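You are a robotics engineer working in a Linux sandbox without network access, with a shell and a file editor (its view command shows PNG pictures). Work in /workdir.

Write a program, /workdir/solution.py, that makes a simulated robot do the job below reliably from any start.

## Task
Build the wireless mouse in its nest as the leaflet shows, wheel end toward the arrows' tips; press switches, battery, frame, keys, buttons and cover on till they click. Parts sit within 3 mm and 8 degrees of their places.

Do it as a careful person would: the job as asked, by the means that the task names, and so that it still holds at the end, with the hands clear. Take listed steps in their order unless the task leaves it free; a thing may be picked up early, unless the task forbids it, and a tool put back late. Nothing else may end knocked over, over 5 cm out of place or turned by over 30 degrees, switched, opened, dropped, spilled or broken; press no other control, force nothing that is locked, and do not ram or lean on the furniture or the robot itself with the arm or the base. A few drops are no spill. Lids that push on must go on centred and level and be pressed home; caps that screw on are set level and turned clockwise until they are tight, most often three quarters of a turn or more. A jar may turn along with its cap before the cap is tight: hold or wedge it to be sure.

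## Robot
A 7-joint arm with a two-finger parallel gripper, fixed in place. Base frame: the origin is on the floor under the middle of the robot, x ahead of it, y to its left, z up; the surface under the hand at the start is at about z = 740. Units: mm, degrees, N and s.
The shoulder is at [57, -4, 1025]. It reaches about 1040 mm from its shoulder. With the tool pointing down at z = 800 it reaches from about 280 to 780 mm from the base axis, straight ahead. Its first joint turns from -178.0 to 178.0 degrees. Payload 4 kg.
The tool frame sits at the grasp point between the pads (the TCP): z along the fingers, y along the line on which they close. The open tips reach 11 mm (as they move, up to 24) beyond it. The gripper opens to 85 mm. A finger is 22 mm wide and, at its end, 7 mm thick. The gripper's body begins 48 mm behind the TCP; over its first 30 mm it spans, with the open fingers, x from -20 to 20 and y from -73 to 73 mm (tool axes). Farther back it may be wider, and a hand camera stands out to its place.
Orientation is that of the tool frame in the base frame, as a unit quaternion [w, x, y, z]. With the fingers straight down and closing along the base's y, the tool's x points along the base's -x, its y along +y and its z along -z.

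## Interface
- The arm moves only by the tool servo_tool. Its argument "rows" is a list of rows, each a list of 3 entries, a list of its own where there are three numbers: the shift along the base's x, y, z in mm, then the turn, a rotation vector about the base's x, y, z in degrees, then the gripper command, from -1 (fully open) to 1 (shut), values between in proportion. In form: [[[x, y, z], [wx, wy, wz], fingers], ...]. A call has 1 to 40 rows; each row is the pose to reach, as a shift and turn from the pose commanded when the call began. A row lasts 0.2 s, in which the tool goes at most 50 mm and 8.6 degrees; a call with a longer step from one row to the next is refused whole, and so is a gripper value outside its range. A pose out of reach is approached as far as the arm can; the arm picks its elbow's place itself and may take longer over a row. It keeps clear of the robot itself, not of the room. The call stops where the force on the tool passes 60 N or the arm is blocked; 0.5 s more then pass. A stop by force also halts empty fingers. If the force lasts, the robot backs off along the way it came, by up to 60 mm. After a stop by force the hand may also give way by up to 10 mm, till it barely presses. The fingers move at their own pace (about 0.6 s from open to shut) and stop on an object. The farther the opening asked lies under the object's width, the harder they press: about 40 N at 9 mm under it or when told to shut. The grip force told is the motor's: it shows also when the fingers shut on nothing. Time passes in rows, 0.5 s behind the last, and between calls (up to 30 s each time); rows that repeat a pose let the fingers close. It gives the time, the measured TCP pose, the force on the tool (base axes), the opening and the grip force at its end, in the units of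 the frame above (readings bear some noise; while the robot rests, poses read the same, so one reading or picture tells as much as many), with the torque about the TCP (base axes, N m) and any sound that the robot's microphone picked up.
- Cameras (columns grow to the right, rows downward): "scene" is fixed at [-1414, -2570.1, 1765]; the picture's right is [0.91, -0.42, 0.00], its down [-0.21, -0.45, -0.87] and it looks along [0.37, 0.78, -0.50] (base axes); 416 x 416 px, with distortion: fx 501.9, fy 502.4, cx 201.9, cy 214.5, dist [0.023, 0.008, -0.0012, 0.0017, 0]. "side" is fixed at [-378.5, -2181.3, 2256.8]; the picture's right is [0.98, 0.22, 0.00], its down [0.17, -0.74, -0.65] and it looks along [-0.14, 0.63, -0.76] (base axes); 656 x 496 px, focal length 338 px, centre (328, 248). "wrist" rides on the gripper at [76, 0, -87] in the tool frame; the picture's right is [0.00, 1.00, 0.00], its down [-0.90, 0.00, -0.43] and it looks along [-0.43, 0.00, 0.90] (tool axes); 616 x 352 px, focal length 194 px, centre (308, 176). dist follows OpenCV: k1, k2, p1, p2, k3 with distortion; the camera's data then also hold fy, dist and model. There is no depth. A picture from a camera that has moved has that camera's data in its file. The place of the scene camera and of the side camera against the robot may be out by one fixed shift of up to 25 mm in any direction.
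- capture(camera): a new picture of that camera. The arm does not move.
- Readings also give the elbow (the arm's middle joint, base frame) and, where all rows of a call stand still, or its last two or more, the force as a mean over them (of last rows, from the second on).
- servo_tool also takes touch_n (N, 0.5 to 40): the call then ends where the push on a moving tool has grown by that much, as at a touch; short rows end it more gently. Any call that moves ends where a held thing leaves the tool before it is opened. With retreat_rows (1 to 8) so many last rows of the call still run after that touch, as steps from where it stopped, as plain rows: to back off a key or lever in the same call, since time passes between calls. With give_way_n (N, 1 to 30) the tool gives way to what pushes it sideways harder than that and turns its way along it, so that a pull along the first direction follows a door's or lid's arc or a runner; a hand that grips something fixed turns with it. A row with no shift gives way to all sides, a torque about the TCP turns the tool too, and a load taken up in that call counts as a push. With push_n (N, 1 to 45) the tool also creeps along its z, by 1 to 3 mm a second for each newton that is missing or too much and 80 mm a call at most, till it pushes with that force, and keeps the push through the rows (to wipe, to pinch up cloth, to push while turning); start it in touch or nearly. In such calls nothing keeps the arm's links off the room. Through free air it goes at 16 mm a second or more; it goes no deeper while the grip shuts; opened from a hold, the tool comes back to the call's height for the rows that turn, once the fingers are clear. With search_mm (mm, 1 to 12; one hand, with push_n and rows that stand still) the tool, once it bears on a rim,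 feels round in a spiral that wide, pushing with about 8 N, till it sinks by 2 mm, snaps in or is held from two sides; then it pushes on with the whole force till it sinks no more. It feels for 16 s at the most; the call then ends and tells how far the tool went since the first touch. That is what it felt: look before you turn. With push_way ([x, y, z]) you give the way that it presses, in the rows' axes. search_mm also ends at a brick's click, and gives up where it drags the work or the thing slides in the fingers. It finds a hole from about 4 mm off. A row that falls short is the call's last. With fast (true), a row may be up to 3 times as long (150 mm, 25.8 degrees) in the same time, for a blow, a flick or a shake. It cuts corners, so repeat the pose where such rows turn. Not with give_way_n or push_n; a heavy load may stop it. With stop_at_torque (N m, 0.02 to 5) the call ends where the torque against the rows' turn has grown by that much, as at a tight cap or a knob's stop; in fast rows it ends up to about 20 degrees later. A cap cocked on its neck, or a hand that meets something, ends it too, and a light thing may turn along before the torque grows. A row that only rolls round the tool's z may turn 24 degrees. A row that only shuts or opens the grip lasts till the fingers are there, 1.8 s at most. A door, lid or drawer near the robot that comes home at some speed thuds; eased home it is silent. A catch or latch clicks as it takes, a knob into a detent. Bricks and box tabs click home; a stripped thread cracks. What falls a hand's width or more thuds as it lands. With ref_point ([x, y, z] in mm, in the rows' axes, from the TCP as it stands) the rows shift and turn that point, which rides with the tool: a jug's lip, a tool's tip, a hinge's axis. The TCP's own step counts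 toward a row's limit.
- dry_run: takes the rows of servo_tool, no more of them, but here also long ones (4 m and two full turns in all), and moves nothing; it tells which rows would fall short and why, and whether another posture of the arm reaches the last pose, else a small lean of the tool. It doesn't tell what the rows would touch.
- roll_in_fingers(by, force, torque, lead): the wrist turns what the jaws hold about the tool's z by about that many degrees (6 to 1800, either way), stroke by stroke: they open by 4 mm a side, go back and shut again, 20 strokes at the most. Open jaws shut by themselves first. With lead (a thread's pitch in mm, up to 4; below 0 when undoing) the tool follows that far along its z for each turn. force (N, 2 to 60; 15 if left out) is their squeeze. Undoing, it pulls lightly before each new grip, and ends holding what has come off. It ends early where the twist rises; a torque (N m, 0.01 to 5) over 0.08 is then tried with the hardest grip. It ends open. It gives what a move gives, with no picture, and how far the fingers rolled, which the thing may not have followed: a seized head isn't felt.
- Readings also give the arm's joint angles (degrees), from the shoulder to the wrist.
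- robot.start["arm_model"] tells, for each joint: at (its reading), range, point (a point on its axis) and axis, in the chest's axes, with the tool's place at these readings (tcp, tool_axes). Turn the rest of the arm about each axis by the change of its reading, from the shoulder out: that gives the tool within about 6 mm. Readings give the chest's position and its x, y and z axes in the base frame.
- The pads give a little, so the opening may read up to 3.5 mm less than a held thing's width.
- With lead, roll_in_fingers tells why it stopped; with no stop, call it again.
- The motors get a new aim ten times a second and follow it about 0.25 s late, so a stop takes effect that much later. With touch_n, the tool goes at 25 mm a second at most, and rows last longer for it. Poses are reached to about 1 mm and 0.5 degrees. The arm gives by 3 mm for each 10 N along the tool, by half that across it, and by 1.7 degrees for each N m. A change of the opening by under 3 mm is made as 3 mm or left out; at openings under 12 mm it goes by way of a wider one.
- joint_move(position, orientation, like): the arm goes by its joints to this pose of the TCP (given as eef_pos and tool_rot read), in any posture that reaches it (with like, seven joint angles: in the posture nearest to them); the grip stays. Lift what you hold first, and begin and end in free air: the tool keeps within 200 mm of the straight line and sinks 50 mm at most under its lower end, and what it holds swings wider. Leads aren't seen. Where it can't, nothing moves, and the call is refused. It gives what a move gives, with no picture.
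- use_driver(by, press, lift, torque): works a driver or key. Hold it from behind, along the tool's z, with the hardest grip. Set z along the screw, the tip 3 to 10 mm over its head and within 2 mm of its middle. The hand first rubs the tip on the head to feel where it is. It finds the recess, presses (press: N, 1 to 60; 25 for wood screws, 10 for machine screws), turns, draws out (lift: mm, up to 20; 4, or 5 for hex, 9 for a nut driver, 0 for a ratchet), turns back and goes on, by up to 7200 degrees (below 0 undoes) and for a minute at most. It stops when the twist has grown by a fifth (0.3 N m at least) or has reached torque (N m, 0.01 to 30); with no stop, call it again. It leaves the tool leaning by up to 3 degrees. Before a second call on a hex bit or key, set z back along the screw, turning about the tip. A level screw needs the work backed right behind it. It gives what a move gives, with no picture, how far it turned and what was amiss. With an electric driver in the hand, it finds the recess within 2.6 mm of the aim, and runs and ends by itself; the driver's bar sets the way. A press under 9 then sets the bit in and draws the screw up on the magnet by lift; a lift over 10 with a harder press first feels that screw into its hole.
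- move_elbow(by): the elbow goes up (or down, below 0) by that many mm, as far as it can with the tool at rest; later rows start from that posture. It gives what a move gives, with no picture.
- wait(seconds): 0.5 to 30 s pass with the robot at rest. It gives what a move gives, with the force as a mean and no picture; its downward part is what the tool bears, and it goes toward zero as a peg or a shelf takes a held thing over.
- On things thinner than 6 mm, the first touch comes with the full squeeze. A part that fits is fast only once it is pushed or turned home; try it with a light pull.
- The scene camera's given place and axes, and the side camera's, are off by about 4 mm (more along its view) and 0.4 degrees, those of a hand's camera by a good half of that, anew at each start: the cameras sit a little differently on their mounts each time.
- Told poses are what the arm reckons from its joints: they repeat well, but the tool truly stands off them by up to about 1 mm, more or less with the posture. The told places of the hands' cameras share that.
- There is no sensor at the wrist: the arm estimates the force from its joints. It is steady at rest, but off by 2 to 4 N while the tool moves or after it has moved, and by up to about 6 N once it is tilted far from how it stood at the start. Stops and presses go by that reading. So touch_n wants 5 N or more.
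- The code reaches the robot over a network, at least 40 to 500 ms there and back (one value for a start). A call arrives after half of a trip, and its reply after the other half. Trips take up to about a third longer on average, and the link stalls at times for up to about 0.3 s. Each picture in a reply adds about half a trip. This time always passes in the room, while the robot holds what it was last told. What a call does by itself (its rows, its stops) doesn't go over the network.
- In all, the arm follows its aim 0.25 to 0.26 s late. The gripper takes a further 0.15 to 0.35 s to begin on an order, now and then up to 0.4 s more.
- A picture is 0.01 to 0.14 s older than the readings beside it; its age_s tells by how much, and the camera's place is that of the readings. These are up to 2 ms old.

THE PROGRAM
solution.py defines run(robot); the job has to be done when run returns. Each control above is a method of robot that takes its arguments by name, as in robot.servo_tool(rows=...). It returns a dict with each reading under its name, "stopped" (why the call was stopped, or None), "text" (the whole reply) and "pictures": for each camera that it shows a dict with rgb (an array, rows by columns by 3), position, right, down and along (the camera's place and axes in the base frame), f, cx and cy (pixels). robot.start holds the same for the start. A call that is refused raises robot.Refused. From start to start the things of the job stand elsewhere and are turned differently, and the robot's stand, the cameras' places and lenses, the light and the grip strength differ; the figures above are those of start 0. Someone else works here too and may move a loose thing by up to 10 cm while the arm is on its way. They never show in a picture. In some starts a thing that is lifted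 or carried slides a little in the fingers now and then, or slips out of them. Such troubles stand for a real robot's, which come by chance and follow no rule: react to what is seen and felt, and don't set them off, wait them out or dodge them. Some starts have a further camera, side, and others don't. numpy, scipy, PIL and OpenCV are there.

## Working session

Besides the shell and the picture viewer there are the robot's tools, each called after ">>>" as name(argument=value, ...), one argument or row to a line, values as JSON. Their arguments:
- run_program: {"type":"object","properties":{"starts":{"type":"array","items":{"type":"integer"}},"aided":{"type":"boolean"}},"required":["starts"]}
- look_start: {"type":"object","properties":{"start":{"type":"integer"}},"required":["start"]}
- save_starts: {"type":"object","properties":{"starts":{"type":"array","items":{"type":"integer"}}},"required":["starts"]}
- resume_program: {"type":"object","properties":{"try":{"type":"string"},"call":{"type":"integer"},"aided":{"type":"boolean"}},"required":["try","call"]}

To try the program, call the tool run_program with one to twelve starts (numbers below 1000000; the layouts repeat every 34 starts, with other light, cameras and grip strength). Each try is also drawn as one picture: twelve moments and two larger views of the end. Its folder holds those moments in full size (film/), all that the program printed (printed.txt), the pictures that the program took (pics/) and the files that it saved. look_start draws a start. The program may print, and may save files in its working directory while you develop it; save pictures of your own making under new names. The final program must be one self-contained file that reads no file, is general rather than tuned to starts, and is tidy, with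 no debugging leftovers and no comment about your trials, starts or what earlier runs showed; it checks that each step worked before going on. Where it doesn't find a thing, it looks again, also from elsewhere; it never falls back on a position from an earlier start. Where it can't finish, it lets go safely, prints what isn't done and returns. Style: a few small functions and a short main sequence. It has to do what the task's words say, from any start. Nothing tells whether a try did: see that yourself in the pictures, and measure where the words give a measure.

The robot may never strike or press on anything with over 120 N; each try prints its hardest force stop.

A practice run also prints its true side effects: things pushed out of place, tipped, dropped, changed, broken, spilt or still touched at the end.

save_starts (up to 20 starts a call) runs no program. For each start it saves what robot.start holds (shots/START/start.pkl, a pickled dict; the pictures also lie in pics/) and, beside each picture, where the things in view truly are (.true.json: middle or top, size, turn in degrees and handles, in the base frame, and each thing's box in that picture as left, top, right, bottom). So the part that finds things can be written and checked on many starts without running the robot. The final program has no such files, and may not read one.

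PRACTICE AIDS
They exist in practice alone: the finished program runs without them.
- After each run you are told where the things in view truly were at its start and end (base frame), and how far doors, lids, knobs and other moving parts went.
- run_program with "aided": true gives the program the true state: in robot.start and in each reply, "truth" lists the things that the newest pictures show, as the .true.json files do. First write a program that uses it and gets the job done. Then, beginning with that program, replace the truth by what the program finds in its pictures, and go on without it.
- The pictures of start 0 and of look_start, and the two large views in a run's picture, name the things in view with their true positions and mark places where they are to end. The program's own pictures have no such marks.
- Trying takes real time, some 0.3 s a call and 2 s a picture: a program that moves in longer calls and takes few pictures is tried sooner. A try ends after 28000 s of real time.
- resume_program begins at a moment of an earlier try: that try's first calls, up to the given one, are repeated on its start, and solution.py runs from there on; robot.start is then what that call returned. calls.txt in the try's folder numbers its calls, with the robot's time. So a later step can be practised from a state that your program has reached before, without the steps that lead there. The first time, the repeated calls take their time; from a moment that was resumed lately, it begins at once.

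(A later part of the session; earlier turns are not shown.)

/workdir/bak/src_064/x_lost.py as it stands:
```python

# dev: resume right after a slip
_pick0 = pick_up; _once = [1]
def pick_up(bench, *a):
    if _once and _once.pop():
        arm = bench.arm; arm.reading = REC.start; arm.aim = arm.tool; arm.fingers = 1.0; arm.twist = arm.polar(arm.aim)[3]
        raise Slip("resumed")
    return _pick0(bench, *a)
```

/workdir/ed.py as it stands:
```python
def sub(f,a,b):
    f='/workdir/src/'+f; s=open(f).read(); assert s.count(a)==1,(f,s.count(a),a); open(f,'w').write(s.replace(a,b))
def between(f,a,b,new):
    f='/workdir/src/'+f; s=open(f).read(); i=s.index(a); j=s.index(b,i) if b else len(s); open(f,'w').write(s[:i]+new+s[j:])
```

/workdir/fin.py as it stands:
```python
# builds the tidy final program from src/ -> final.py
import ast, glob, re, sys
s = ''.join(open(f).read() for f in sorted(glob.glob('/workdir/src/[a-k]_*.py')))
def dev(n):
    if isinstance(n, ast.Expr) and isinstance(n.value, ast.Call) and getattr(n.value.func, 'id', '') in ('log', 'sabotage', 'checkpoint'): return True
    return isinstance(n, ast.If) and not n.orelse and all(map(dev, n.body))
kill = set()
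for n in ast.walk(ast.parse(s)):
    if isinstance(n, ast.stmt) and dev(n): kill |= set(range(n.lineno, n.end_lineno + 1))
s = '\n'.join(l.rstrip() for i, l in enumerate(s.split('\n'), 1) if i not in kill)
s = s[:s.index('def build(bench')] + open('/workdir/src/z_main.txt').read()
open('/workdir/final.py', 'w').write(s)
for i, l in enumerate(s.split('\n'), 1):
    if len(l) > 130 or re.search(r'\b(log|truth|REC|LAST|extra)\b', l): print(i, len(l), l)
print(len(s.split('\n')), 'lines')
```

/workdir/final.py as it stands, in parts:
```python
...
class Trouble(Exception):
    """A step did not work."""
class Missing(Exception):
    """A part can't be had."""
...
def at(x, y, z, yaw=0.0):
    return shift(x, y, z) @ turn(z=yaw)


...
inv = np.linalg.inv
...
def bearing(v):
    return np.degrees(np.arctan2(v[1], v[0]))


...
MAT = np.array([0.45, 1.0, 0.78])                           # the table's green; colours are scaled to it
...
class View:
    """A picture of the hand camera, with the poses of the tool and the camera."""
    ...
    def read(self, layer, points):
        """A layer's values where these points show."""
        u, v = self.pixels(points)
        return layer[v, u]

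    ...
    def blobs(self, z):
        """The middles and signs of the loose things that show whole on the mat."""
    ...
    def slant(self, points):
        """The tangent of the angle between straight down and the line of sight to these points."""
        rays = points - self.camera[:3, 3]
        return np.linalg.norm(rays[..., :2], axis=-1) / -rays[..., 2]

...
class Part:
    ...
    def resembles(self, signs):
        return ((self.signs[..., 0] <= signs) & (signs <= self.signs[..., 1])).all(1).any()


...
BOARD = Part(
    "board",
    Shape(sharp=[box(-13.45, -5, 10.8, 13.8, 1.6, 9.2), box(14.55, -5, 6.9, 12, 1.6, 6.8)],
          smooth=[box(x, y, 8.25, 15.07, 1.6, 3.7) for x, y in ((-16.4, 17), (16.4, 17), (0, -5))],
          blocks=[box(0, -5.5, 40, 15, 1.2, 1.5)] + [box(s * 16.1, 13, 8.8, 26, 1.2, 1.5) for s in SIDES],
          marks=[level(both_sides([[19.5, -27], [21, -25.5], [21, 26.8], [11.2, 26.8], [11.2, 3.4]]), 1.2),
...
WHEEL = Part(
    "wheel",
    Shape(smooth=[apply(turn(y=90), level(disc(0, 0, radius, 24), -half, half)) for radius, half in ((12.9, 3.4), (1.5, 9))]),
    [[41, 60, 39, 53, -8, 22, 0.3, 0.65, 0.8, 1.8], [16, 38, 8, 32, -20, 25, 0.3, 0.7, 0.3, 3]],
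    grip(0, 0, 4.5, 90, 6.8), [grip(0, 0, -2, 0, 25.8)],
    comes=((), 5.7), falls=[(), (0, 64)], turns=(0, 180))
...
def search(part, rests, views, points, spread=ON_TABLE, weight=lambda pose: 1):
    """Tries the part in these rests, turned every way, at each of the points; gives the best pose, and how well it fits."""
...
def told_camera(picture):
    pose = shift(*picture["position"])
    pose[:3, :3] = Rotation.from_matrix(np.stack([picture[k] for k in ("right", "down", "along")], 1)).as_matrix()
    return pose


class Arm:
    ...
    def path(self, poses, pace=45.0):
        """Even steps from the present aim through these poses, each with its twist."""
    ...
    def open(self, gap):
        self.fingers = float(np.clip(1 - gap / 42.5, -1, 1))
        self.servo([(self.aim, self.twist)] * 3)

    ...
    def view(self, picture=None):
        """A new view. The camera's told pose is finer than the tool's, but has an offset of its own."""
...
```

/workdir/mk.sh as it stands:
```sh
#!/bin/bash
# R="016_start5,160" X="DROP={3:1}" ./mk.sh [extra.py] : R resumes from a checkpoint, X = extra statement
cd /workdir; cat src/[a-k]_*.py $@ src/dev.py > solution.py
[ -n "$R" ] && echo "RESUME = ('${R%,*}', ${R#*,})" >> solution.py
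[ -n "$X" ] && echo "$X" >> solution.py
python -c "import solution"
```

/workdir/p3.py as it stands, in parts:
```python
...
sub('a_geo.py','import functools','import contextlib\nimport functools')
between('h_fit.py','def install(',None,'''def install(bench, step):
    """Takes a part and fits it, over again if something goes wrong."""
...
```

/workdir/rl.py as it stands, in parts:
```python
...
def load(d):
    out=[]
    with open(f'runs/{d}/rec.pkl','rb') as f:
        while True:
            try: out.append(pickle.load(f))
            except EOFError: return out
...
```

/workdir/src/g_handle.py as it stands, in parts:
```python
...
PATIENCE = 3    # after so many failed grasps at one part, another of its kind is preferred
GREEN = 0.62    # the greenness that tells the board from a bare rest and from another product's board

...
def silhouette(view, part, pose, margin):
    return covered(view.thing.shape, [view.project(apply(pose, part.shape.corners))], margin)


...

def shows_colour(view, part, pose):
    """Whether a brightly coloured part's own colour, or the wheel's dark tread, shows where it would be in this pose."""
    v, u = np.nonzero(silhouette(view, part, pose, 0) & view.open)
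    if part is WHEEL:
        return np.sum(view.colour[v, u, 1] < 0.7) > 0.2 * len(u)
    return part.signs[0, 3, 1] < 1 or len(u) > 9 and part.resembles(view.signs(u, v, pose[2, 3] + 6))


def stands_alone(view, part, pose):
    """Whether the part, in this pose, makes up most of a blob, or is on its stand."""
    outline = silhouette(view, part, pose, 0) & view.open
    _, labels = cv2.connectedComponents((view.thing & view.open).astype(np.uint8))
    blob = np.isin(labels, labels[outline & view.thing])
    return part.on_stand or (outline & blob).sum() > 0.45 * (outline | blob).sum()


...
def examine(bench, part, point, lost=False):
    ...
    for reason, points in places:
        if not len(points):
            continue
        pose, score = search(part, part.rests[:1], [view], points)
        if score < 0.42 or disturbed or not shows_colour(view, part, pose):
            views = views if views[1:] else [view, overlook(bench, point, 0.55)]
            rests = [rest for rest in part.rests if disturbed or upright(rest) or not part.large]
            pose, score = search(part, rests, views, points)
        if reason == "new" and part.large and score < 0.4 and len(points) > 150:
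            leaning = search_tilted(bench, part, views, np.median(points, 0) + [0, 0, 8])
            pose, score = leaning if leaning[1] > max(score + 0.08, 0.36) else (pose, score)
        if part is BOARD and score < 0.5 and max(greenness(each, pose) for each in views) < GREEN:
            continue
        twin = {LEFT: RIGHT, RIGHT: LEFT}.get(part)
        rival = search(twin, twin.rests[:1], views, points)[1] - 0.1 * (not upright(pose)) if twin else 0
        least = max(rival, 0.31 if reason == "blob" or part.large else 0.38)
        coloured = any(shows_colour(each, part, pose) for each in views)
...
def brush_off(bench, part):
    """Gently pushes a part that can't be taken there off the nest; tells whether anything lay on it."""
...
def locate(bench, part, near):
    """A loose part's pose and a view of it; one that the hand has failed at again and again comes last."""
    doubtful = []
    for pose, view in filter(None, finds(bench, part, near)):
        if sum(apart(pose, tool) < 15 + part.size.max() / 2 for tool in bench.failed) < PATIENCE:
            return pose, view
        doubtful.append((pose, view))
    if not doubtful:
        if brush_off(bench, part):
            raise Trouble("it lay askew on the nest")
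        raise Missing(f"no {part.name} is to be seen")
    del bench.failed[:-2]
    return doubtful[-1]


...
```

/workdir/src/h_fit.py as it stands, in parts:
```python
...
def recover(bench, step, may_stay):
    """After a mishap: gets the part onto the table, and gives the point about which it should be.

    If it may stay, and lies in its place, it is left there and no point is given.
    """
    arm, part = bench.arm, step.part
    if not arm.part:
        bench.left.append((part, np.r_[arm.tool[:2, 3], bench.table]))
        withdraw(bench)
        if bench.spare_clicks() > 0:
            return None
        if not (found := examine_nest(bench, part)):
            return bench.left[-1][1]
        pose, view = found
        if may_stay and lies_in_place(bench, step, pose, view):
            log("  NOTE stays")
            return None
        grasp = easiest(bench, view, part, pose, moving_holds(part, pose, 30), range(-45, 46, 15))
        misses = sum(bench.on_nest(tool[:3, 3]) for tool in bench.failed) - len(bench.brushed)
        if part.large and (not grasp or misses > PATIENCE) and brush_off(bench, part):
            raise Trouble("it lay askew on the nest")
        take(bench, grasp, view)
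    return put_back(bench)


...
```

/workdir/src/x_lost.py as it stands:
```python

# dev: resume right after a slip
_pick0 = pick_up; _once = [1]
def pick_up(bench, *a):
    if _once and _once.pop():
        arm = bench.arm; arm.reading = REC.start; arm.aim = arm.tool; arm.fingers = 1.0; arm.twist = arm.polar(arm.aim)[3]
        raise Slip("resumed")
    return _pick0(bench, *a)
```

```bash
cd /workdir && python - <<'F'
import glob,re
for s,key in (('255','cover forced call 1237'),('256','cover forced call 1510'),('26','right button forced call 1072'),('5','frame forced call 414'),('12','left button forced call 798'),('12','cover forced call 1446')):
    t=open('runs/065_start%s/out.txt'%s).read(); blk=t[t.index(key):]; blk=blk[:blk.index('NOTE ')]
    print('#',s,key)
    n=0
    for l in blk.split('\n')[1:]:
        if 'examine' in l or 'TROUBLE' in l or 'set' in l:
            n+=1
            if n<17: print('  ',re.sub(' +',' ',l)[:150])
F
sed -n '/^def examine(/,/^def seek_board/p' src/g_handle.py | grep -n log
```

```text
# 255 cover forced call 1237
    examine cover blob 2 0.83 True True [539.07 166.85 740.23] -45.24 1.0 T[ 0.2 -0. 0.5] y-0 t0 z[740.0, 757.0]
    examine cover point 2 0.41 True False [568.38 -11.16 766.73] -164.14 -0.0 T[ -4.7 -39.9 8.6] y-122 t15 z[740.0, 776.0]
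    examine cover new 2 0.4 True False [570.79 35.29 740.23] -48.3 1.0 T[-3.1 -1.6 -9.5] y-6 t15 z[740.0, 776.0]
    TROUBLE 1266 the fingers met something
    examine cover point 2 0.44 True False [573.57 37.9 755.06] -141.72 -0.99 T[ 0.5 -0.2 -11.1] y-100 t15 z[740.0, 776.0]
    examine cover new 2 0.42 True False [573.69 37.12 755.06] -140.58 -0.99 T[ 0.6 -1. -11.1] y-99 t15 z[740.0, 776.0]
    TROUBLE 1280 the fingers missed it
    examine cover point 2 0.4 True False [572.75 39.97 755.06] -141.9 -0.99 T[ 0.6 -0.2 -11.1] y-99 t14 z[740.0, 776.0]
    examine cover new 2 0.42 True False [572.85 39.04 755.06] -139.55 -0.99 T[ 0.8 -1.1 -11.1] y-97 t14 z[740.0, 776.0]
    TROUBLE 1292 the fingers missed it
    examine cover point 2 0.48 True False [573.97 39.67 755.06] -138.61 -0.99 T[ -0.1 -0.4 -11.1] y-98 t14 z[740.0, 776.0]
    examine cover new 2 0.43 True False [574.34 39.88 755.06] -140.45 -0.99 T[ 0.3 -0.2 -11.1] y-99 t14 z[740.0, 776.0]
# 256 cover forced call 1510
    examine cover blob 2 0.82 True True [667.05 263.42 740.34] -66.35 1.0 T[1.2 0.5 0.6] y1 t0 z[740.0, 757.0]
    examine cover point 2 0.34 True False [586.42 365.71 766.84] -227.4 0.0 T[33. -2. -3.3] y134 t37 z[740.0, 800.0]
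    examine cover new 2 0.49 True False [551.3 365.91 763.1 ] -181.61 0.89 T[1.5 2.2 0.5] y179 t37 z[740.0, 800.0]
# 26 right button forced call 1072
    examine right button blob 1 0.82 True True [353.12 325.04 740.29] 32.79 1.0 T[ 0. -0.1 0.2] y-0 t0 z[740.0, 756.0]
    examine right button point 2 0.39 True False [452.51 542.77 740.29] -55.59 1.0 T[ 21.4 -25.1 -9.8] y169 t95 z[739.0, 777.0]
    examine right button new 2 0.69 True False [438.01 571.69 759.21] 25.65 -0.09 T[0. 0. 0.3] y-109 t95 z[739.0, 777.0]
    TROUBLE 1098 the fingers missed it
    examine right button point 2 0.42 True False [438.69 568.99 752.09] 25.76 -0.0 T[ 0.6 -2.5 -6.1] y-109 t94 z[739.0, 777.0]
    examine right button new 2 0.45 True False [439.06 569.29 752.09] 26.95 -0.0 T[ 1. -2.3 -6.1] y-108 t94 z[739.0, 777.0]
    TROUBLE 1108 it has been moved
    examine right button point 2 0.45 True False [438.73 570.25 752.09] 27.13 -0.0 T[ 0.7 -1.4 -6.1] y-108 t94 z[739.0, 777.0]
    examine right button new 2 0.46 True False [439.29 569.28 752.09] 27.26 -0.0 T[ 1.3 -2.4 -6.1] y-108 t94 z[739.0, 777.0]
    TROUBLE 1118 it has been moved
    examine right button point 2 0.41 True False [437.68 572.12 752.09] 28.62 0.0 T[-0.2 0.3 -6.1] y-106 t94 z[739.0, 777.0]
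    examine right button new 2 0.42 True False [437.99 570.51 752.09] 25.61 -0.0 T[-0.1 -0.9 -6.1] y-109 t94 z[739.0, 777.0]
    examine right button point 1 0.53 True False [779.82 233.53 740.29] 47.67 1.0 T[ 348.7 -334.6 -9.8] y-87 t94 z[739.0, 777.0]
    examine right button point 1 0.61 True False [747.8 199.97 740.29] -135.01 1.0 T[ 316.9 -367.9 -9.8] y90 t94 z[739.0, 777.0]
# 5 frame forced call 414
    examine frame blob 1 0.8 True True [627.84 -74.18 740.5 ] -90.57 1.0 T[-0.5 -0.2 0.2] y0 t0 z[740.0, 755.0]
    examine frame point 2 0.43 True True [576.5 11.87 755.9 ] -139.05 -1.0 T[ -2.7 5.1 -14.8] y-0 t16 z[740.0, 787.0]
    examine frame new 2 0.32 True False [611.38 -25.05 740.5 ] 47.45 1.0 T[ 32.6 -32.3 -14.8] y-174 t16 z[740.0, 787.0]
    TROUBLE 440 it has been moved
    examine frame point 2 0.3 True False [606.42 -19.54 740.5 ] 49.2 1.0 T[ 27.7 -26.8 -14.8] y-172 t16 z[740.0, 787.0]
    examine frame new 2 0.29 True False [607.72 -26.24 740.5 ] 42.82 1.0 T[ 29. -33.5 -14.8] y-178 t16 z[740.0, 787.0]
# 12 left button forced call 798
    examine left button blob 1 0.76 True True [650.43 110.39 740.08] -256.14 1.0 T[-92.6 -24.4 -0. ] y-178 t0 z[740.0, 756.0]
    examine left button blob 1 0.94 True True [743.3 134.73 740.08] -78.02 1.0 T[ 0.3 -0.5 -0. ] y-0 t0 z[740.0, 756.0]
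    examine left button point 2 0.36 True False [560.72 443.38 751.88] -59.79 0.0 T[ 19.7 -17.5 -8.3] y-77 t41 z[736.0, 783.0]
    examine left button new 2 0.42 True False [548.43 459.35 758.12] -2.36 -0.86 T[ 5.5 1.9 -8.7] y-19 t41 z[736.0, 783.0]
    TROUBLE 824 it has been moved
    examine left button point 2 0.37 True False [547.91 449.84 740.08] -2.43 1.0 T[ 3.1 -4.2 -12. ] y-19 t41 z[736.0, 783.0]
    examine left button new 2 0.73 True False [549.71 451.68 753.83] 1.53 0.76 T[ 0.5 0.3 -0. ] y-15 t41 z[736.0, 783.0]
    TROUBLE 836 the fingers missed it
    examine left button point 2 0.31 True False [546.21 449.89 740.08] -0.23 1.0 T[ 1.4 -4.2 -12. ] y-17 t41 z[736.0, 783.0]
    examine left button new 2 0.44 True False [547.68 453.91 760.39] 1.7 0.9 T[3.4 3.2 7.5] y-15 t41 z[736.0, 783.0]
    TROUBLE 846 it has been moved
    examine left button point 2 0.33 True False [540.62 458.99 751.88] -26.21 -0.0 T[ 2.7 1.5 -8.3] y-43 t41 z[736.0, 783.0]
    examine left button new 2 0.46 True False [547.61 454.18 759.28] 1.69 0.91 T[2.9 3.5 6.5] y-15 t41 z[736.0, 783.0]
    examine left button blob 1 0.76 True True [650.48 110.3 740.08] -256.27 1.0 T[ 105.5 -343.5 -12. ] y87 t41 z[736.0, 783.0]
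# 12 cover forced call 1446
    examine cover blob 2 0.81 True True [491.34 295.11 740.08] -54.59 1.0 T[0.5 0.2 0.4] y0 t0 z[740.0, 757.0]
    examine cover point 2 0.31 True False [573.74 408.18 740.08] -229.4 1.0 T[-30.4 48.1 -16.6] y152 t43 z[735.0, 795.0]
    examine cover new 2 0.65 True False [600. 363.87 759.59] -29.5 0.74 T[0.4 0.4 0.7] y-9 t43 z[735.0, 795.0]
35:        log("  examine", part.name, reason, len(views), score, coloured, alone, pose[:3, 3], bearing(pose[:, 1]) - 90, pose[2, 2], truth(part, pose))
```

```bash
cd /workdir && cat rl.py; cat > q2.py <<'F'
import sys,glob,pickle,numpy as np,re
from multiprocessing import Pool
def one(d):
    f=open(d+'/rec.pkl','rb'); n=-1; seen={}; out=[]
    marks=[(int(m.group(2)),m.group(1)) for m in re.finditer(r'== (.*) call (\d+)',open(d+'/out.txt').read())]
    while True:
        try: name,kw,r=pickle.load(f)
        except EOFError: break
        n+=1
        for t in r.get('truth') or []:
            if t['name'] in ('board rest','wheel stand','trackball board','mouse leaflet'):
                c=np.array(t['centre']); L=seen.setdefault(t['name'],[])
                if not L or min(np.linalg.norm(c-o) for o in L)>6:
                    if L and (t['name']!='board rest' or len(L)>1 or np.linalg.norm(c-L[0])<250): out.append('%d %s %s [%s]'%(n,t['name'],np.round(c),[m for k,m in marks if k<=n][-1:] ))
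                    L.append(c)
    return d,out
with Pool(4) as p:
    for d,out in p.map(one,sorted(glob.glob('runs/'+sys.argv[1]+'*'))): print(d,*out[:8],sep='\n   ')
F
timeout 550 python q2.py 065
```

```text
import pickle,glob,numpy as np,cv2
np.set_printoptions(suppress=True,precision=2,linewidth=190)
def load(d):
    out=[]
    with open(f'runs/{d}/rec.pkl','rb') as f:
        while True:
            try: out.append(pickle.load(f))
            except EOFError: return out
def pics(d):
    out=[]; last=None
    for i,(n,kw,r) in enumerate(load(d)):
        if 'eef_pos' in r: last=r
        if n=='capture':
            p=dict(r['pictures']['wrist']); p['truth']=r.get('truth'); p['last']=last; p['call']=i; out.append(p)
    return out
def grid(ims,nc):
    h=max(i.shape[0] for i in ims); w=max(i.shape[1] for i in ims)
    ims=[cv2.copyMakeBorder(np.ascontiguousarray(i),0,h-i.shape[0],0,w-i.shape[1],cv2.BORDER_CONSTANT) for i in ims]
    while len(ims)%nc: ims.append(np.zeros_like(ims[0]))
    return np.vstack([np.hstack(ims[i:i+nc]) for i in range(0,len(ims),nc)])
runs/065_start12
   1562 board rest [507. 561. 768.] [['drop cover forced']]
   1564 board rest [455. 450. 772.] [['drop cover forced']]
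   1565 board rest [454. 450. 751.] [['drop cover forced']]
   1639 board rest [453. 448. 766.] [['cover']]
   1641 board rest [540. 371. 797.] [['cover']]
   1643 board rest [539. 370. 780.] [['cover']]
   1646 board rest [533. 373. 779.] [['cover']]
   1648 board rest [533. 373. 787.] [['cover']]
runs/065_start20
runs/065_start249
runs/065_start255
   824 board rest [622.  91. 765.] [['drop left button free']]
   825 board rest [546. 108. 771.] [['drop left button free']]
   826 board rest [547. 108. 750.] [['drop left button free']]
   841 board rest [546. 107. 765.] [['drop left button free']]
   842 board rest [462. 100. 771.] [['drop left button free']]
   843 board rest [463. 101. 750.] [['drop left button free']]
   1476 board rest [468.  96. 746.] [['drop cover forced']]
   1681 board rest [468.  96. 765.] [['drop cover forced']]
runs/065_start256
runs/065_start26
   1162 trackball board [775. 210. 762.] [['drop right button forced']]
   1338 trackball board [780. 208. 758.] [['drop right button forced']]
   1472 trackball board [777. 203. 755.] [['drop right button forced']]
   1474 trackball board [777. 203. 775.] [['drop right button forced']]
   1474 board rest [765. 215. 766.] [['drop right button forced']]
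   1475 trackball board [613. 338. 779.] [['drop right button forced']]
   1475 board rest [605. 352. 770.] [['drop right button forced']]
   1476 trackball board [613. 338. 759.] [['drop right button forced']]
runs/065_start28
runs/065_start5
   1195 board rest [460. 126. 764.] [['drop right button forced']]
   1196 board rest [594. 159. 770.] [['drop right button forced']]
   1197 board rest [594. 159. 750.] [['drop right button forced']]
runs/065_start73
   459 board rest [450. 165. 746.] [['drop frame forced']]
   1321 board rest [450. 166. 765.] [['drop cover forced']]
   1323 board rest [593. 138. 769.] [['drop cover forced']]
   1324 board rest [593. 138. 748.] [['drop cover forced']]
runs/065_start9
```

```bash
cd /workdir && python - <<'F'
import re
def show(s,key,n,skip=0):
    t=open('runs/065_start%s/out.txt'%s).read(); blk=t[t.index(key):]
    print('#',s,key); L=[l for l in blk.split('\n')[1:] if re.search('examine|TROUBLE|take|changed|NOTE|==',l)]
    for l in L[skip:skip+n]: print('  ',re.sub(' +',' ',l)[:140])
show('255','left button free call 789',14)
show('5','right button forced call 1139',16)
show('73','cover forced call 1231',14)
show('12','cover forced call 1446',22,8)
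t=open('runs/065_start26/out.txt').read(); blk=t[t.index('right button forced call 1072'):]
print(*[re.sub(' +',' ',l)[:110] for l in blk.split('\n') if re.search(r'\[7[4-9]\d\.',l) and 'examine' in l][:6],sep='\n')
F
```

```text
# 255 left button free call 789
    examine left button blob 2 0.77 True True [ 571.08 -151.69 740.23] -16.55 1.0 T[0.2 0.2 0.1] y0 t0 z[740.0, 756.0]
    changed [np.int64(18), np.int64(84)]
    examine left button point 2 0.52 True False [553.31 4.86 752.03] 87.32 -0.0 T[-127.3 -0.3 10.9] y-84 t162 z[727.0, 756.0]
    examine left button new 2 0.56 True True [603.8 93.31 749.8 ] -3.15 -0.95 T[-79.6 79.3 1.3] y-174 t162 z[727.0, 756.0]
    examine left button point 2 0.61 True False [526.79 103.71 749.8 ] 9.06 -0.95 T[-156.4 89.2 1.3] y-162 t162 z[727.0, 756.0]
    examine left button new 2 0.62 True False [527.15 104.33 749.8 ] 12.73 -0.95 T[-155.9 89.7 1.3] y-158 t162 z[727.0, 756.0]
    examine left button point 2 0.59 True False [444.31 86.18 740.23] 37.73 1.0 T[-236.5 73.2 7.1] y-133 t162 z[727.0, 756.0]
    examine left button new 2 0.59 True False [444.3 86.18 740.23] 37.74 1.0 T[-236.5 73.2 7.1] y-133 t162 z[727.0, 756.0]
    TROUBLE 857 the fingers missed it
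    changed [np.int64(0), np.int64(0)]
    examine left button point 2 0.56 True False [448.35 87.45 749.8 ] 35.99 -0.95 T[-233.9 72.1 1.3] y-135 t162 z[727.0, 756.0]
    examine left button new 2 0.57 True False [445.64 85.02 740.23] 38.43 1.0 T[-235.2 72.1 7.1] y-133 t162 z[727.0, 756.0]
    examine left button blob 2 0.8 True True [683.67 13.07 749.8 ] -6.3 -0.95 T[ 0.2 -0.8 1.3] y-177 t162 z[727.0, 756.0]
    examine left button blob 2 0.85 True True [ 573.58 -243.44 740.23] -149.52 1.0 T[ 0.4 -0.5 0.1] y-1 t0 z[740.0, 756.0]
# 5 right button forced call 1139
    examine right button blob 1 0.91 True True [ 633.29 -264.09 740.5 ] -145.65 1.0 T[-0.6 0.1 0.4] y0 t0 z[740.0, 756.0]
    examine right button point 2 0.42 True False [511.84 43.12 750.08] 4.15 -0.95 T[ 5.3 -64.8 -11.4] y99 t15 z[739.0, 768.0]
    examine right button new 2 0.57 True False [465.16 125.03 750.08] -177.54 -0.95 T[-46.2 19.1 -11.4] y-83 t15 z[739.0, 768.0]
    TROUBLE 1165 the fingers missed it
    examine right button point 2 0.52 True False [467.08 130.52 752.3 ] 8.45 -0.0 T[-53.7 24.3 -1.9] y124 t13 z[740.0, 769.0]
    examine right button new 2 0.57 True False [438.65 124.21 740.5 ] -171.03 1.0 T[-74.2 19.3 -5.6] y-55 t13 z[740.0, 769.0]
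    TROUBLE 1179 the fingers missed it
    examine right button point 2 0.57 True False [437.29 123.13 740.5 ] -172.89 1.0 T[-75.5 19.2 -5.6] y-58 t13 z[740.0, 769.0]
    examine right button new 2 0.57 True False [437.35 123.17 740.5 ] -172.69 1.0 T[-75.5 19.2 -5.6] y-58 t13 z[740.0, 769.0]
    examine right button blob 2 0.81 True True [520.18 131.45 752.3 ] -194.73 -0.0 T[-0.2 -0.5 0.1] y179 t90 z[740.0, 763.0]
    NOTE joint_move refused
    examine right button blob 2 0.8 True True [520.22 264.29 740.5 ] -176.65 1.0 T[ 0.4 -0.6 0.4] y-1 t0 z[740.0, 756.0]
    NOTE rescued in 3 brushed 0 clicks 0
   == right button call 1243
    NOTE survey
    examine right button blob 2 0.84 True True [509.5 135.18 740.5 ] 17.49 1.0 T[-0.7 0.1 0.4] y0 t0 z[740.0, 756.0]
# 73 cover forced call 1231
    examine cover blob 2 0.81 True True [ 539.36 -103.8 740.25] -102.04 1.0 T[0.5 0.2 0.5] y-0 t0 z[740.0, 757.0]
    examine cover point 2 0.24 True False [568.66 20.18 766.75] -214.79 0.0 T[27.2 32. -3.4] y-96 t37 z[740.0, 800.0]
    examine cover new 2 0.65 True False [542.08 -14.45 763.14] -107.96 0.81 T[ 0.1 0.7 -0.2] y11 t37 z[740.0, 800.0]
    NOTE survey
    NOTE survey
    examine cover point 2 0.25 True False [568.75 20.09 766.75] -188.75 0.0 T[27.4 31.9 -3.4] y-70 t37 z[740.0, 800.0]
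    examine cover new 2 0.61 True False [542.06 -14.53 762.96] -108.06 0.81 T[ 0. 0.6 -0.4] y11 t37 z[740.0, 800.0]
    examine cover point 2 0.07 True False [536.65 -87.15 766.75] -188.3 0.0 T[-11.8 -73.4 -3.4] y-69 t37 z[740.0, 800.0]
    examine cover new 2 0.66 True True [542.53 -21.88 769.54] -108.85 -0.63 T[ 0.3 4.5 -5.8] y10 t37 z[740.0, 800.0]
    TROUBLE 1266 it has been moved
    examine cover point 2 0.23 True False [546.29 -17.94 755.08] -12.47 -0.99 T[ 3.6 3.5 -23.1] y107 t37 z[740.0, 800.0]
    examine cover new 2 0.7 True False [542.2 -14.73 763.21] -108.35 0.8 T[ 0. 0.3 -0.2] y11 t37 z[740.0, 800.0]
    NOTE survey
    NOTE survey
# 12 cover forced call 1446
    examine cover new 2 0.17 True False [562.25 326.39 766.58] 5.5 -0.0 T-
    examine cover point 2 0.07 True False [576.18 262.51 766.58] -179.18 0.0 T[-19.6 -98.3 1.4] y-158 t43 z[735.0, 795.0]
    examine cover point 2 0.23 True False [558.26 340.78 754.91] -225.19 -0.99 T[-46.8 -20.2 -18.3] y156 t43 z[735.0, 795.0]
    examine cover new 2 0.39 True False [604.44 358.26 773.3 ] -30.76 0.97 T[-1.1 -2.8 16.4] y-10 t43 z[735.0, 795.0]
    TROUBLE 1489 it has been moved
    examine cover point 2 0.28 True False [597.06 365.7 740.08] -26.77 1.0 T[ -6.9 5.8 -16.6] y-6 t43 z[735.0, 795.0]
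    examine cover new 2 0.68 True False [599.68 363.84 759.17] -30.03 0.74 T[-0. 0.3 0.3] y-9 t43 z[735.0, 795.0]
    NOTE survey
    NOTE survey
    examine cover point 2 0.28 True False [597.57 364.82 754.91] -26.06 -0.99 T[ -5.8 6.1 -18.3] y-5 t43 z[735.0, 795.0]
    examine cover new 2 0.72 True False [599.87 364.09 758.93] -30.4 0.74 T[0.1 0.5 0.1] y-9 t43 z[735.0, 795.0]
    examine cover point 2 0.3 True False [573.97 408.35 740.08] -229.35 1.0 T[-30.1 48.3 -16.6] y152 t43 z[735.0, 795.0]
    examine cover new 2 0.2 True False [608.59 363.84 766.58] 63.54 -0.0 T[11.3 -1.1 1.4] y85 t43 z[735.0, 795.0]
    examine cover point 2 0.1 True False [496.74 313.49 766.58] -245.11 -0.0 T-
    examine cover point 2 0.07 True False [584.88 253.62 766.58] -180.01 -0.0 T[ -27.3 -105.2 1.4] y-159 t43 z[735.0, 795.0]
    examine cover point 2 0.25 True False [558.16 343.84 766.58] -223.57 -0.0 T[-37.8 -18.1 1.4] y157 t43 z[735.0, 795.0]
    examine cover new 2 0.65 True False [599.64 363.82 758.97] -30.21 0.74 T[-0.1 0.2 0.1] y-9 t43 z[735.0, 795.0]
    examine cover point 2 0.09 True False [484.48 445.42 740.08] -61.67 1.0 T[-119.4 85.5 -16.6] y-41 t43 z[735.0, 795.0]
    examine cover new 2 0.22 True False [496.06 533.12 766.58] -125.9 -0.0 T[-115.5 169.7 1.4] y-105 t43 z[735.0, 795.0]
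    examine cover point 2 0.07 True False [389.92 538.39 766.58] -176.01 0.0 T[-212.6 170.2 1.4] y-155 t43 z[735.0, 795.0]
    examine cover new 2 0.2 True False [473.12 555.01 740.08] -73.25 1.0 T[-130.7 195.1 -16.6] y-52 t43 z[735.0, 795.0]
    examine cover point 2 0.07 True False [414.9 434.95 740.08] -38.32 1.0 T[-189. 75.1 -16.6] y-17 t43 z[735.0, 795.0]
 examine right button blob 1 0.82 True True [353.12 325.04 740.29] 32.79 1.0 T[ 0. -0.1 0.2] y-0 t0 z[740.0, 7
 examine right button point 1 0.53 True False [779.82 233.53 740.29] 47.67 1.0 T[ 348.7 -334.6 -9.8] y-87 t94 
 examine right button point 1 0.61 True False [747.8 199.97 740.29] -135.01 1.0 T[ 316.9 -367.9 -9.8] y90 t94 
 examine right button point 1 0.54 True False [779.71 233.94 740.29] 47.44 1.0 T[ 348.6 -334.2 -9.8] y-88 t94 
 examine right button blob 1 0.66 True True [746.76 200.92 740.29] -135.04 1.0 T[ 315.8 -366.9 -9.8] y90 t94 z
 examine right button blob 1 0.61 True True [780.56 234.33 740.29] 44.8 1.0 T[ 349.5 -333.8 -9.8] y-90 t94 z[7
```

```bash
cd /workdir && nproc && cat > q3.py <<'F'
import sys,glob,pickle,numpy as np,re
from multiprocessing import Pool
import final as S
N=('board rest','wheel stand','left mouse button','right mouse button','palm cover','mouse frame','sensor lens','mouse bottom')
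def one(d):
    f=open(d+'/rec.pkl','rb'); out=[]; k=0
    while True:
        try: name,kw,r=pickle.load(f)
        except EOFError: break
        if name!='capture' or not r.get('truth'): continue
        p=r['pictures']['wrist']
        if p['position'][2]>930: continue
        k+=1
        if k%3: continue
        v=S.View(p,S.told_camera(p)@S.inv(S.MOUNT),S.MOUNT,85); v.loose=v.thing
        for m,s in v.blobs(746):
            t=min(r['truth'],key=lambda t:np.linalg.norm((m-t['centre'])[:2]))
            near=[t for t in r['truth'] if np.linalg.norm((m-t['centre'])[:2])<32]
            nm=[t['name'] for t in near]
            if 'board rest' in nm and s[0]>30: out.append(('rest',s))
            elif 'wheel stand' in nm and s[0]>30: out.append(('stand',s))
            elif len(nm)==1 and nm[0] in N and np.linalg.norm((m-t['centre'])[:2])<12 and s[0]>12: out.append((nm[0].split()[-1],s))
    return d,out
with Pool(4) as p: R=p.map(one,sorted(glob.glob('runs/065*')+glob.glob('runs/043*')))
pickle.dump(R,open('q3.pkl','wb'))
for d,out in R:
    print(d[5:].ljust(13),' '.join('%s %.0f-%.0f'%(n[:5],*np.percentile([s[2] for m,s in out if m==n],[0,100])) for n in ('rest','stand','button','cover','frame','lens','bottom') if any(m==n for m,s in out)))
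F
time timeout 570 python q3.py
```

```text
2
043_start68   rest 12-18 stand 13-13 butto 25-28 cover 28-30 frame 31-31 lens 28-30 botto 26-26
043_start69   rest 12-14 stand 9-9 butto 25-26 cover 26-27 frame 29-29 lens 28-28 botto 27-27
043_start71   rest 12-15 stand 14-14 butto 24-31 cover 28-28 frame 29-31 lens 28-29 botto 28-28
043_start72   rest 11-14 stand 2-13 butto 23-24 cover 27-27 frame 29-29 lens 27-28 botto 28-28
043_start73   rest 10-15 stand 11-13 butto 23-24 cover 26-27 lens 28-28 botto 28-28
043_start74   rest 12-21 stand 14-20 butto 22-25 cover 23-24 frame 30-31 lens 26-28 botto 29-29
043_start75   rest 10-12 stand 2-4 butto 21-24 cover 27-27 lens 26-29 botto 27-30
043_start78   rest 11-13 stand 3-3 butto 21-23 cover 26-26 frame 28-28 lens 27-28 botto 29-29
043_start79   rest 9-13 stand 1-13 butto 22-26 cover 25-27 frame 29-30 lens 27-29 botto 28-28
043_start81   rest 10-13 stand 4-8 butto 22-24 cover 26-26 lens 27-28 botto 28-28
043_start82   rest 11-13 stand 13-13 butto 23-26 cover 27-27 frame 29-30 lens 29-30 botto 26-31
043_start83   rest 13-15 stand 5-5 butto 22-24 cover 26-28 botto 28-29
065_start12   rest 11-15 stand 5-12 butto 24-28 cover 28-29 frame 30-31 lens 28-29 botto 27-27
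065_start20   rest 13-13 stand 2-13 butto 22-24 cover 27-28 frame 30-31 lens 27-28 botto 28-28
065_start249  rest 10-14 stand 2-13 butto 22-26 cover 27-28 frame 28-30 lens 27-28 botto 29-29
065_start255  rest 9-14 stand 2-11 butto 23-27 cover 27-29 frame 28-30 lens 27-27 botto 28-28
065_start256  rest 11-25 stand 10-13 butto 23-28 cover 27-29 frame 29-30 lens 30-30 botto 26-30
065_start26   rest 11-16 butto 23-24 cover 27-29 frame 30-30 lens 26-29 botto 29-29
065_start28   rest 10-13 butto 23-25 cover 27-29 frame 30-31 lens 26-28 botto 28-28
065_start5    rest 9-16 stand 8-13 butto 21-25 cover 27-29 frame 31-32 lens 28-28 botto 29-29
065_start73   rest 10-14 stand 8-12 butto 22-24 cover 26-28 frame 30-31 lens 27-27 botto 29-29
065_start9    rest 10-16 stand 11-13 butto 24-26 cover 28-30
real	0m31.168s
user	0m53.312s
sys	0m6.094s
```

```bash
cd /workdir && python - <<'F'
s=open('q3.py').read()
s=s.replace("def one(d):","""_s=S.View.signs
def signs(self,u,v,z):
    o=_s(self,u,v,z); ok=self.rgb[v,u].max(1)<245
    h=S.bearing((self.tint[v,u]-S.MAT[::2])[ok].T)
    o[2]=np.median(h) if ok.mean()>0.25 else np.nan
    return o
S.View.signs=signs
def one(d):""").replace("if k%3: continue","if k%2: continue").replace("np.percentile([s[2] for m,s in out if m==n],[0,100])","np.nanpercentile([s[2] for m,s in out if m==n],[0,100])").replace("q3.pkl","q4.pkl")
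s+="""
A=[(m,s) for d,o in R for m,s in o]
for n in ('rest','stand','button','cover','frame','lens','bottom'):
    h=np.array([s[2] for m,s in A if m==n]); print(n,len(h),np.isnan(h).sum(),np.round(np.nanpercentile(h,[0,1,5,50,95,99,100]),1))
"""
open('q4.py','w').write(s)
F
timeout 570 python q4.py
```

```text
043_start68   rest 5-12 stand 12-12 butto 25-27 cover 28-30 lens 27-28 botto 26-26
043_start69   rest 9-13 stand 9-13 butto 19-25 cover 26-28 frame 29-29 lens 27-27 botto 25-25
043_start71   rest 10-13 butto 22-25 cover 28-28 frame 29-30 lens 27-29 botto 27-27
043_start72   rest 11-12 stand 9-12 butto 22-24 cover 27-27 frame 30-30 lens 25-27 botto 29-29
043_start73   rest 10-12 stand 10-12 butto 22-24 cover 26-26 frame 30-30 lens 26-26 botto 27-27
043_start74   rest 9-16 butto 22-24 cover nan-nan frame 29-31 lens 25-25 botto 27-27
043_start75   rest 9-11 stand 9-10 butto 21-24 cover 26-28 frame 29-29 lens 25-28 botto 29-29
043_start78   rest 10-11 stand 10-10 butto 21-23 cover 25-26 frame 28-30 lens 24-24 botto 28-28
043_start79   rest 6-11 stand 10-13 butto 22-26 cover 25-27 frame 29-30 lens 25-27 botto 25-25
043_start81   rest 9-12 stand 11-11 butto 22-24 cover 26-26 frame 29-29 lens 24-26 botto 29-29
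043_start82   rest 9-13 stand 12-12 butto 23-25 cover 26-27 frame 29-29 lens 27-29 botto 25-25
043_start83   rest 11-14 stand 11-12 butto 22-23 cover 27-29 frame 30-30 lens 27-27 botto 28-30
065_start12   rest 6-13 stand 12-12 butto 23-27 cover 27-30 frame 29-30 lens 28-28 botto 27-27
065_start20   rest 10-10 stand 11-12 butto 22-24 cover 26-28 frame 29-30 lens 25-27 botto 28-28
065_start249  rest 9-11 stand 12-13 butto 21-25 cover 26-28 frame 28-31 lens 26-27 botto 27-27
065_start255  rest 9-13 stand 11-12 butto 22-25 cover 27-29 frame 28-31 lens 25-25 botto 28-28
065_start256  rest 6-18 stand 11-13 butto 23-25 cover 27-29 frame 30-30 lens 29-29 botto 29-29
065_start26   rest 11-13 stand 11-13 butto 22-24 cover 26-29 frame 29-30 lens 26-28 botto 26-26
065_start28   rest 10-13 butto 22-25 cover 27-28 frame 28-31 lens 25-27 botto 26-26
065_start5    rest 9-13 stand 10-13 butto 21-25 cover 26-29 frame 30-31 lens 27-27 botto 28-28
065_start73   rest 10-12 stand 10-12 butto 21-24 cover 25-28 frame 28-31 lens 26-26 botto 27-27
065_start9    rest 9-15 stand 10-14 butto 22-26 cover 28-29 frame 29-32 lens 27-27 botto 29-29
rest 378 0 [ 5.4  6.4  7.5 10.8 13.  13.5 18.2]
stand 155 0 [ 8.8  9.  10.  11.7 12.6 13.  13.6]
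button 447 35 [18.8 20.7 21.8 23.8 25.6 26.7 27.3]
cover 223 3 [24.6 25.5 25.8 27.5 29.1 29.8 30. ]
frame 79 0 [27.7 27.8 28.3 29.8 30.8 31.4 31.7]
lens 49 0 [24.2 24.3 24.8 27.1 28.5 29.2 29.2]
bottom 26 0 [24.9 25.  25.4 27.6 29.5 30.1 30.3]
numpy/lib/_nanfunctions_impl.py:1406: RuntimeWarning: All-NaN slice encountered
  return _nanquantile_unchecked(
```

```bash
cd /workdir && cat > q5.py <<'F'
import sys,glob,json,os,numpy as np
from multiprocessing import Pool
from PIL import Image
import final as S
def one(d):
    out=[]
    ps=sorted(glob.glob(d+'/pics/*_wrist.png'),key=lambda p:int(os.path.basename(p).split('_')[0]))
    for p in ps[-42:]:
        j=json.load(open(p[:-3]+'json'))
        if not 898<j['position'][2]<903: continue
        j['rgb']=np.asarray(Image.open(p).convert('RGB'))
        v=S.View(j,S.told_camera(j)@S.inv(S.MOUNT),S.MOUNT,85); v.loose=v.thing
        for m,s in v.blobs(746):
            if v.slant(m)<0.35 and 49<s[0]<74 and s[4]>1.2: out.append(('button' if s[1]<38 else 'cover/rest',s[2]))
    return d,out
with Pool(2) as p: R=p.map(one,sorted(sum((glob.glob('runs/0%d_*'%k) for k in (48,51,52,55,64)),[])))
b=sorted((round(h,1),d[5:]) for d,o in R for n,h in o if n=='button'); print(len(b),b[:8],b[-1])
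c=sorted((round(h,1)) for d,o in R for n,h in o if n!='button'); print(len(c),[float(x) for x in c[:30]])
F
time timeout 570 python q5.py
```

```text
172 [(np.float64(19.2), '048_start200'), (np.float64(19.3), '048_start200'), (np.float64(19.8), '051_start213'), (np.float64(20.0), '064_start247'), (np.float64(20.3), '048_start200'), (np.float64(20.9), '055_start244'), (np.float64(21.1), '055_start245'), (np.float64(21.2), '064_start247')] (np.float64(32.1), '051_start220')
81 [11.9, 12.4, 20.8, 23.7, 25.2, 25.5, 25.5, 25.7, 25.7, 25.7, 25.8, 25.8, 26.1, 26.2, 26.2, 26.2, 26.4, 26.4, 26.5, 26.6, 26.6, 26.6, 26.6, 26.6, 26.6, 26.7, 26.7, 26.7, 26.8, 26.9]
real	0m17.405s
user	0m29.776s
sys	0m2.218s
```

```bash
cd /workdir && python - <<'F'
from ed import *
between('g_handle.py','def shows_colour','def stands_alone','''def shows_colour(view, part, pose):
    """Whether the part's own colour, or the wheel's dark tread, shows where it would be in this pose."""
    v, u = np.nonzero(silhouette(view, part, pose, 0) & view.open)
    if len(u) < 10:
        return False
    if part is WHEEL:
        return np.mean(view.colour[v, u, 1] < 0.7) > 0.2
    signs, pale = view.signs(u, v, pose[2, 3] + 6), part.signs[0, 3, 1] < 1
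    return part is BOARD or (signs[2] > CREAM if pale else part.resembles(signs))


''')
sub('g_handle.py','GREEN = 0.62 ','CREAM = 17      # the hue under which a pale thing is a stand, and no part\nGREEN = 0.62 ')
sub('g_handle.py','part.large and score < 0.4 and','part.large and score < 0.55 and')
sub('g_handle.py','''    if not doubtful:
        if brush_off(bench, part):
            raise Trouble("it lay askew on the nest")
        raise Missing(''','''    if len(bench.brushed) < 2 * PATIENCE and brush_off(bench, part):
        raise Trouble("it lay askew on the nest")
    if not doubtful:
        raise Missing(''')
F
cat > q6.py <<'F'
import sys,glob,pickle,numpy as np,re
from multiprocessing import Pool
def one(d):
    f=open(d+'/rec.pkl','rb'); n=-1; out=[]; old=None; txt=open(d+'/out.txt').read()
    marks=[(int(m.group(2)),m.group(1)) for m in re.finditer(r'== (.*) call (\d+)',txt)]
    first=next(k for k,m in marks if 'drop' in m); 
    while True:
        try: name,kw,r=pickle.load(f)
        except EOFError: break
        n+=1
        T=[t for t in r.get('truth') or [] if t['name'] in ('brass weight','scroll wheel','mouse board')]
        if n<first or len(T)<5: continue
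        st=sorted((t['name'][6:9],t['tilt']) for t in T if t['tilt']>3 and not (t['name']=='scroll wheel'))
        key=[(a,round(b/4)) for a,b in st]
        if key!=old and (old is not None or st): out.append('%d %s %s %s [%s]'%(n,name,{k:v for k,v in kw.items() if k!='rows'},st,[m for k,m in marks if k<=n][-1]+' %d'%[k for k,m in marks if k<=n][-1]))
        old=key
    return d,out
with Pool(2) as p:
    for d,out in p.map(one,sorted(glob.glob('runs/'+sys.argv[1]+'*'))): print(d,*out[:5],*out[5:][-1:],sep='\n   ')
F
python q6.py 065
```

```text
runs/065_start12
   519 servo_tool {'touch_n': 12} [('wei', 58)] [drop frame forced 483]
runs/065_start20
runs/065_start249
runs/065_start255
   522 servo_tool {} [('wei', 4)] [drop frame free 493]
   524 servo_tool {} [] [drop frame free 493]
runs/065_start256
runs/065_start26
   582 capture {'camera': 'wrist'} [('wei', 57)] [drop frame forced 524]
runs/065_start28
   465 capture {'camera': 'wrist'} [('wei', 46)] [drop frame forced 424]
   521 capture {'camera': 'wrist'} [('wei', 45)] [drop frame free 498]
   621 capture {'camera': 'wrist'} [('wei', 47)] [frame 553]
runs/065_start5
runs/065_start73
   465 capture {'camera': 'wrist'} [('wei', 53), ('wei', 90), ('wei', 118)] [drop frame forced 425]
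   758 capture {'camera': 'wrist'} [('wei', 54), ('wei', 90), ('wei', 118)] [drop left button forced 730]
runs/065_start9
   916 capture {'camera': 'wrist'} [('wei', 27), ('wei', 42)] [drop right button forced 876]
   1087 capture {'camera': 'wrist'} [('wei', 27), ('wei', 43)] [right button 1029]
   1369 servo_tool {} [('wei', 26), ('wei', 44)] [cover 1308]
```

```bash
cd /workdir && python - <<'F'
from ed import *
sub('h_fit.py','misses > PATIENCE)','misses > 2 * PATIENCE)')
F
python fin.py
cat > q7.py <<'F'
import sys,glob,pickle,numpy as np,re
from multiprocessing import Pool
import final as S
NM={'mouse bottom':S.BOTTOM,'sensor lens':S.LENS,'mouse frame':S.FRAME,'left mouse button':S.LEFT,'right mouse button':S.RIGHT,'palm cover':S.COVER}
def one(d):
    f=open(d+'/rec.pkl','rb'); out=[]; rng=np.random.default_rng(0); k=0
    while True:
        try: name,kw,r=pickle.load(f)
        except EOFError: break
        if name!='capture' or not r.get('truth'): continue
        p=r['pictures']['wrist']
        if not 897<p['position'][2]<904: continue
        v=None
        for t in r['truth']:
            c=np.array(t['centre'])
            if np.linalg.norm(c[:2]-p['position'][:2])>130 or c[2]>751 or t['tilt']>5: continue
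            v=v or S.View(p,S.told_camera(p)@S.inv(S.MOUNT),S.MOUNT,85)
            if not v.read(v.open,c): continue
            if t['name'] in NM:
                part=NM[t['name']]; pose=S.at(*c[:2],740,t['yaw'])@part.rests[0]
                out.append((part.name,S.shows_colour(v,part,pose)))
            elif t['name'] in('board rest','wheel stand') and not any('board' in o['name'] and o is not t and np.linalg.norm(c-o['centre'])<30 for o in r['truth']):
                part=[S.LEFT,S.COVER,S.LENS][rng.integers(3)]; pose=S.at(*c[:2]+rng.uniform(-15,15,2),740,rng.uniform(0,360))@part.rests[0]
                out.append((t['name'],S.shows_colour(v,part,pose)))
    return out
with Pool(2) as p: A=sum(p.map(one,sorted(glob.glob('runs/065*')+glob.glob('runs/043*'))),[])
for n in sorted({n for n,_ in A}): print(n,sum(ok for m,ok in A if m==n),'of',sum(m==n for m,ok in A))
F
time python q7.py; ls runs/065_start256/ck_* | tr '\n' ' '; grep "^==" runs/065_start256/out.txt | tail -5
```

```text
1590 lines
board rest 2 of 244
bottom 27 of 27
cover 226 of 226
frame 158 of 158
left button 302 of 302
lens 32 of 32
right button 179 of 179
wheel stand 0 of 181
runs/065_start256/ck_112.pkl runs/065_start256/ck_1161.pkl runs/065_start256/ck_1299.pkl runs/065_start256/ck_141.pkl runs/065_start256/ck_178.pkl runs/065_start256/ck_289.pkl runs/065_start256/ck_403.pkl runs/065_start256/ck_458.pkl runs/065_start256/ck_46.pkl runs/065_start256/ck_480.pkl runs/065_start256/ck_579.pkl runs/065_start256/ck_599.pkl runs/065_start256/ck_621.pkl runs/065_start256/ck_668.pkl runs/065_start256/ck_827.pkl runs/065_start256/ck_890.pkl runs/065_start256/ck_941.pkl == right button call 1233
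== drop cover forced call 1299
== drop cover free call 1391
== drop cover forced call 1510
== cover call 2046
real	0m32.046s
user	0m47.541s
sys	0m13.815s
```

```bash
cd /workdir && R="065_start256,1299" ./mk.sh src/x_lost.py
```

```text
(no output)
```

>>> resume_program(
  try="064_start256",
  call=852,
  aided=true,
)

```text
start 256: the program ran to its end; ended at 2872 s after 263 calls; force stops 0; side effects: none; picture: runs/066_start256/film.png
truly, at the start (base frame, mm): mouse bottom middle [581.0, 464.0, 749.0], turned -47.0 degrees; sensor lens middle [196.0, 418.0, 746.0], turned -144.0 degrees; mouse board middle [516.0, 577.0, 757.0], turned -34.0 degrees; scroll wheel middle [414.0, 473.0, 758.0], turned 59.0 degrees; mouse frame middle [740.0, 296.0, 748.0], turned -59.0 degrees; left mouse button middle [768.0, 69.0, 748.0], turned -61.0 degrees; wheel stand middle [414.0, 473.0, 750.0], turned -31.0 degrees
truly, at the end (base frame, mm): mouse bottom middle [530.0, 459.0, 755.0], turned -25.0 degrees; brass weight middle [613.0, 266.0, 745.0], turned 26.0 degrees; battery pack middle [651.0, 233.0, 746.0], turned 17.0 degrees; mouse frame middle [741.0, 296.0, 748.0], turned -59.0 degrees; speed key middle [543.0, 213.0, 743.0], turned -7.0 degrees; left mouse button middle [585.0, 457.0, 748.0], turned -70.0 degrees; wheel stand middle [414.0, 473.0, 750.0], turned -31.0 degrees; board rest middle [512.0, 571.0, 746.0], turned -34.0 degrees
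Stopped: the cover couldn't be fitted: it lay askew on the nest. Not fitted: cover
```

```bash
cd /workdir; cp bak/final_d.py solution.py; cut -c1-170 runs/066_start256/out.txt | head -24; ls runs/066_start256/pics | head -8
```

```text
####
== cover call 1299
  TROUBLE 1299 resumed t 1747.7 in nest [116.26 -30.31  82.96]
  changed [np.int64(9879), np.int64(9667)]
  on nest 0.51 0.41 [ -0.66 -11.8   14.  ] [  0.88 -19.15  16.24] -37.31 [-0.11 -0.57  0.82] T[-54.6  57.5  20.6] y14 t169 z[730.0, 761.0]
  grasp skew 0 roll 0 play 12 crowd 0.0 [642.67  14.85  -0.  ] 58.2
  grip t 1800.2 52.3 58.2 [ 0.33 -0.36 -0.11] hover 0.41 [-1.42 -1.34  0.1 ]
  TROUBLE 1311 the fingers missed it t 1800.2 in nest [  0.84 -12.37  41.06]
  changed [np.int64(9802), np.int64(9671)]
  on nest 0.49 0.41 [ -1.27 -11.67  11.  ] [  1.29 -16.13  11.71] -137.51 [ 0.02  0.16 -0.99] T[-52.1  59.3  16.1] y-87 t169 z[730.0, 761.0]
  grasp skew 0 roll 0 play 12 crowd 40.0 [635.33   9.2   30.  ] 52.7
  grip t 1853.8 47.3 52.7 [0.47 0.09 0.3 ] hover 0.4 [-0.64  0.3   0.11]
  TROUBLE 1323 the fingers missed it t 1853.8 in nest [  1.06 -20.36  40.26]
  changed [np.int64(9482), np.int64(9507)]
  on nest 0.56 0.4 [ -0.83 -12.22  13.  ] [  1.18 -19.31  15.43] -33.21 [-0.07 -0.56  0.83] T[-54.5  57.2  19.8] y18 t169 z[730.0, 761.0]
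  grasp skew 0 roll 0 play 12 crowd 0.0 [629.27  21.05   0.  ] 58.2
  grip t 1907.3 52.3 58.2 [-0.23  0.01 -0.48] hover 0.39 [-0.14 -1.04  0.09]
  TROUBLE 1335 the fingers missed it t 1907.3 in nest [  2.13 -25.94  39.26]
  changed [np.int64(9946), np.int64(9513)]
  on nest 0.54 0.4 [  0.02 -11.22  15.  ] [  0.88 -20.64  14.47] -35.53 [-0.07 -0.47  0.88] T[-55.6  56.4  18.8] y15 t169 z[730.0, 761.0]
  grasp skew 0 roll 0 play 12 crowd 105.36 [649.32  18.64   1.73] 58
  grip t 1962.8 60.0 58 [ 0.84 -1.37  0.82] hover 0.41 [-0.29 -0.26 -0.23]
  spot [524.   440.   740.34] 25 1.76
  examine cover point 2 0.49 True False [516.17 430.29 740.34] -25.08 1.0 T[-129.8  138.4    2.6] y26 t169 z[730.0, 761.0]
1003_wrist.json
1003_wrist.png
1005_wrist.json
1005_wrist.png
1008_wrist.json
1008_wrist.png
1013_wrist.json
1013_wrist.png
```

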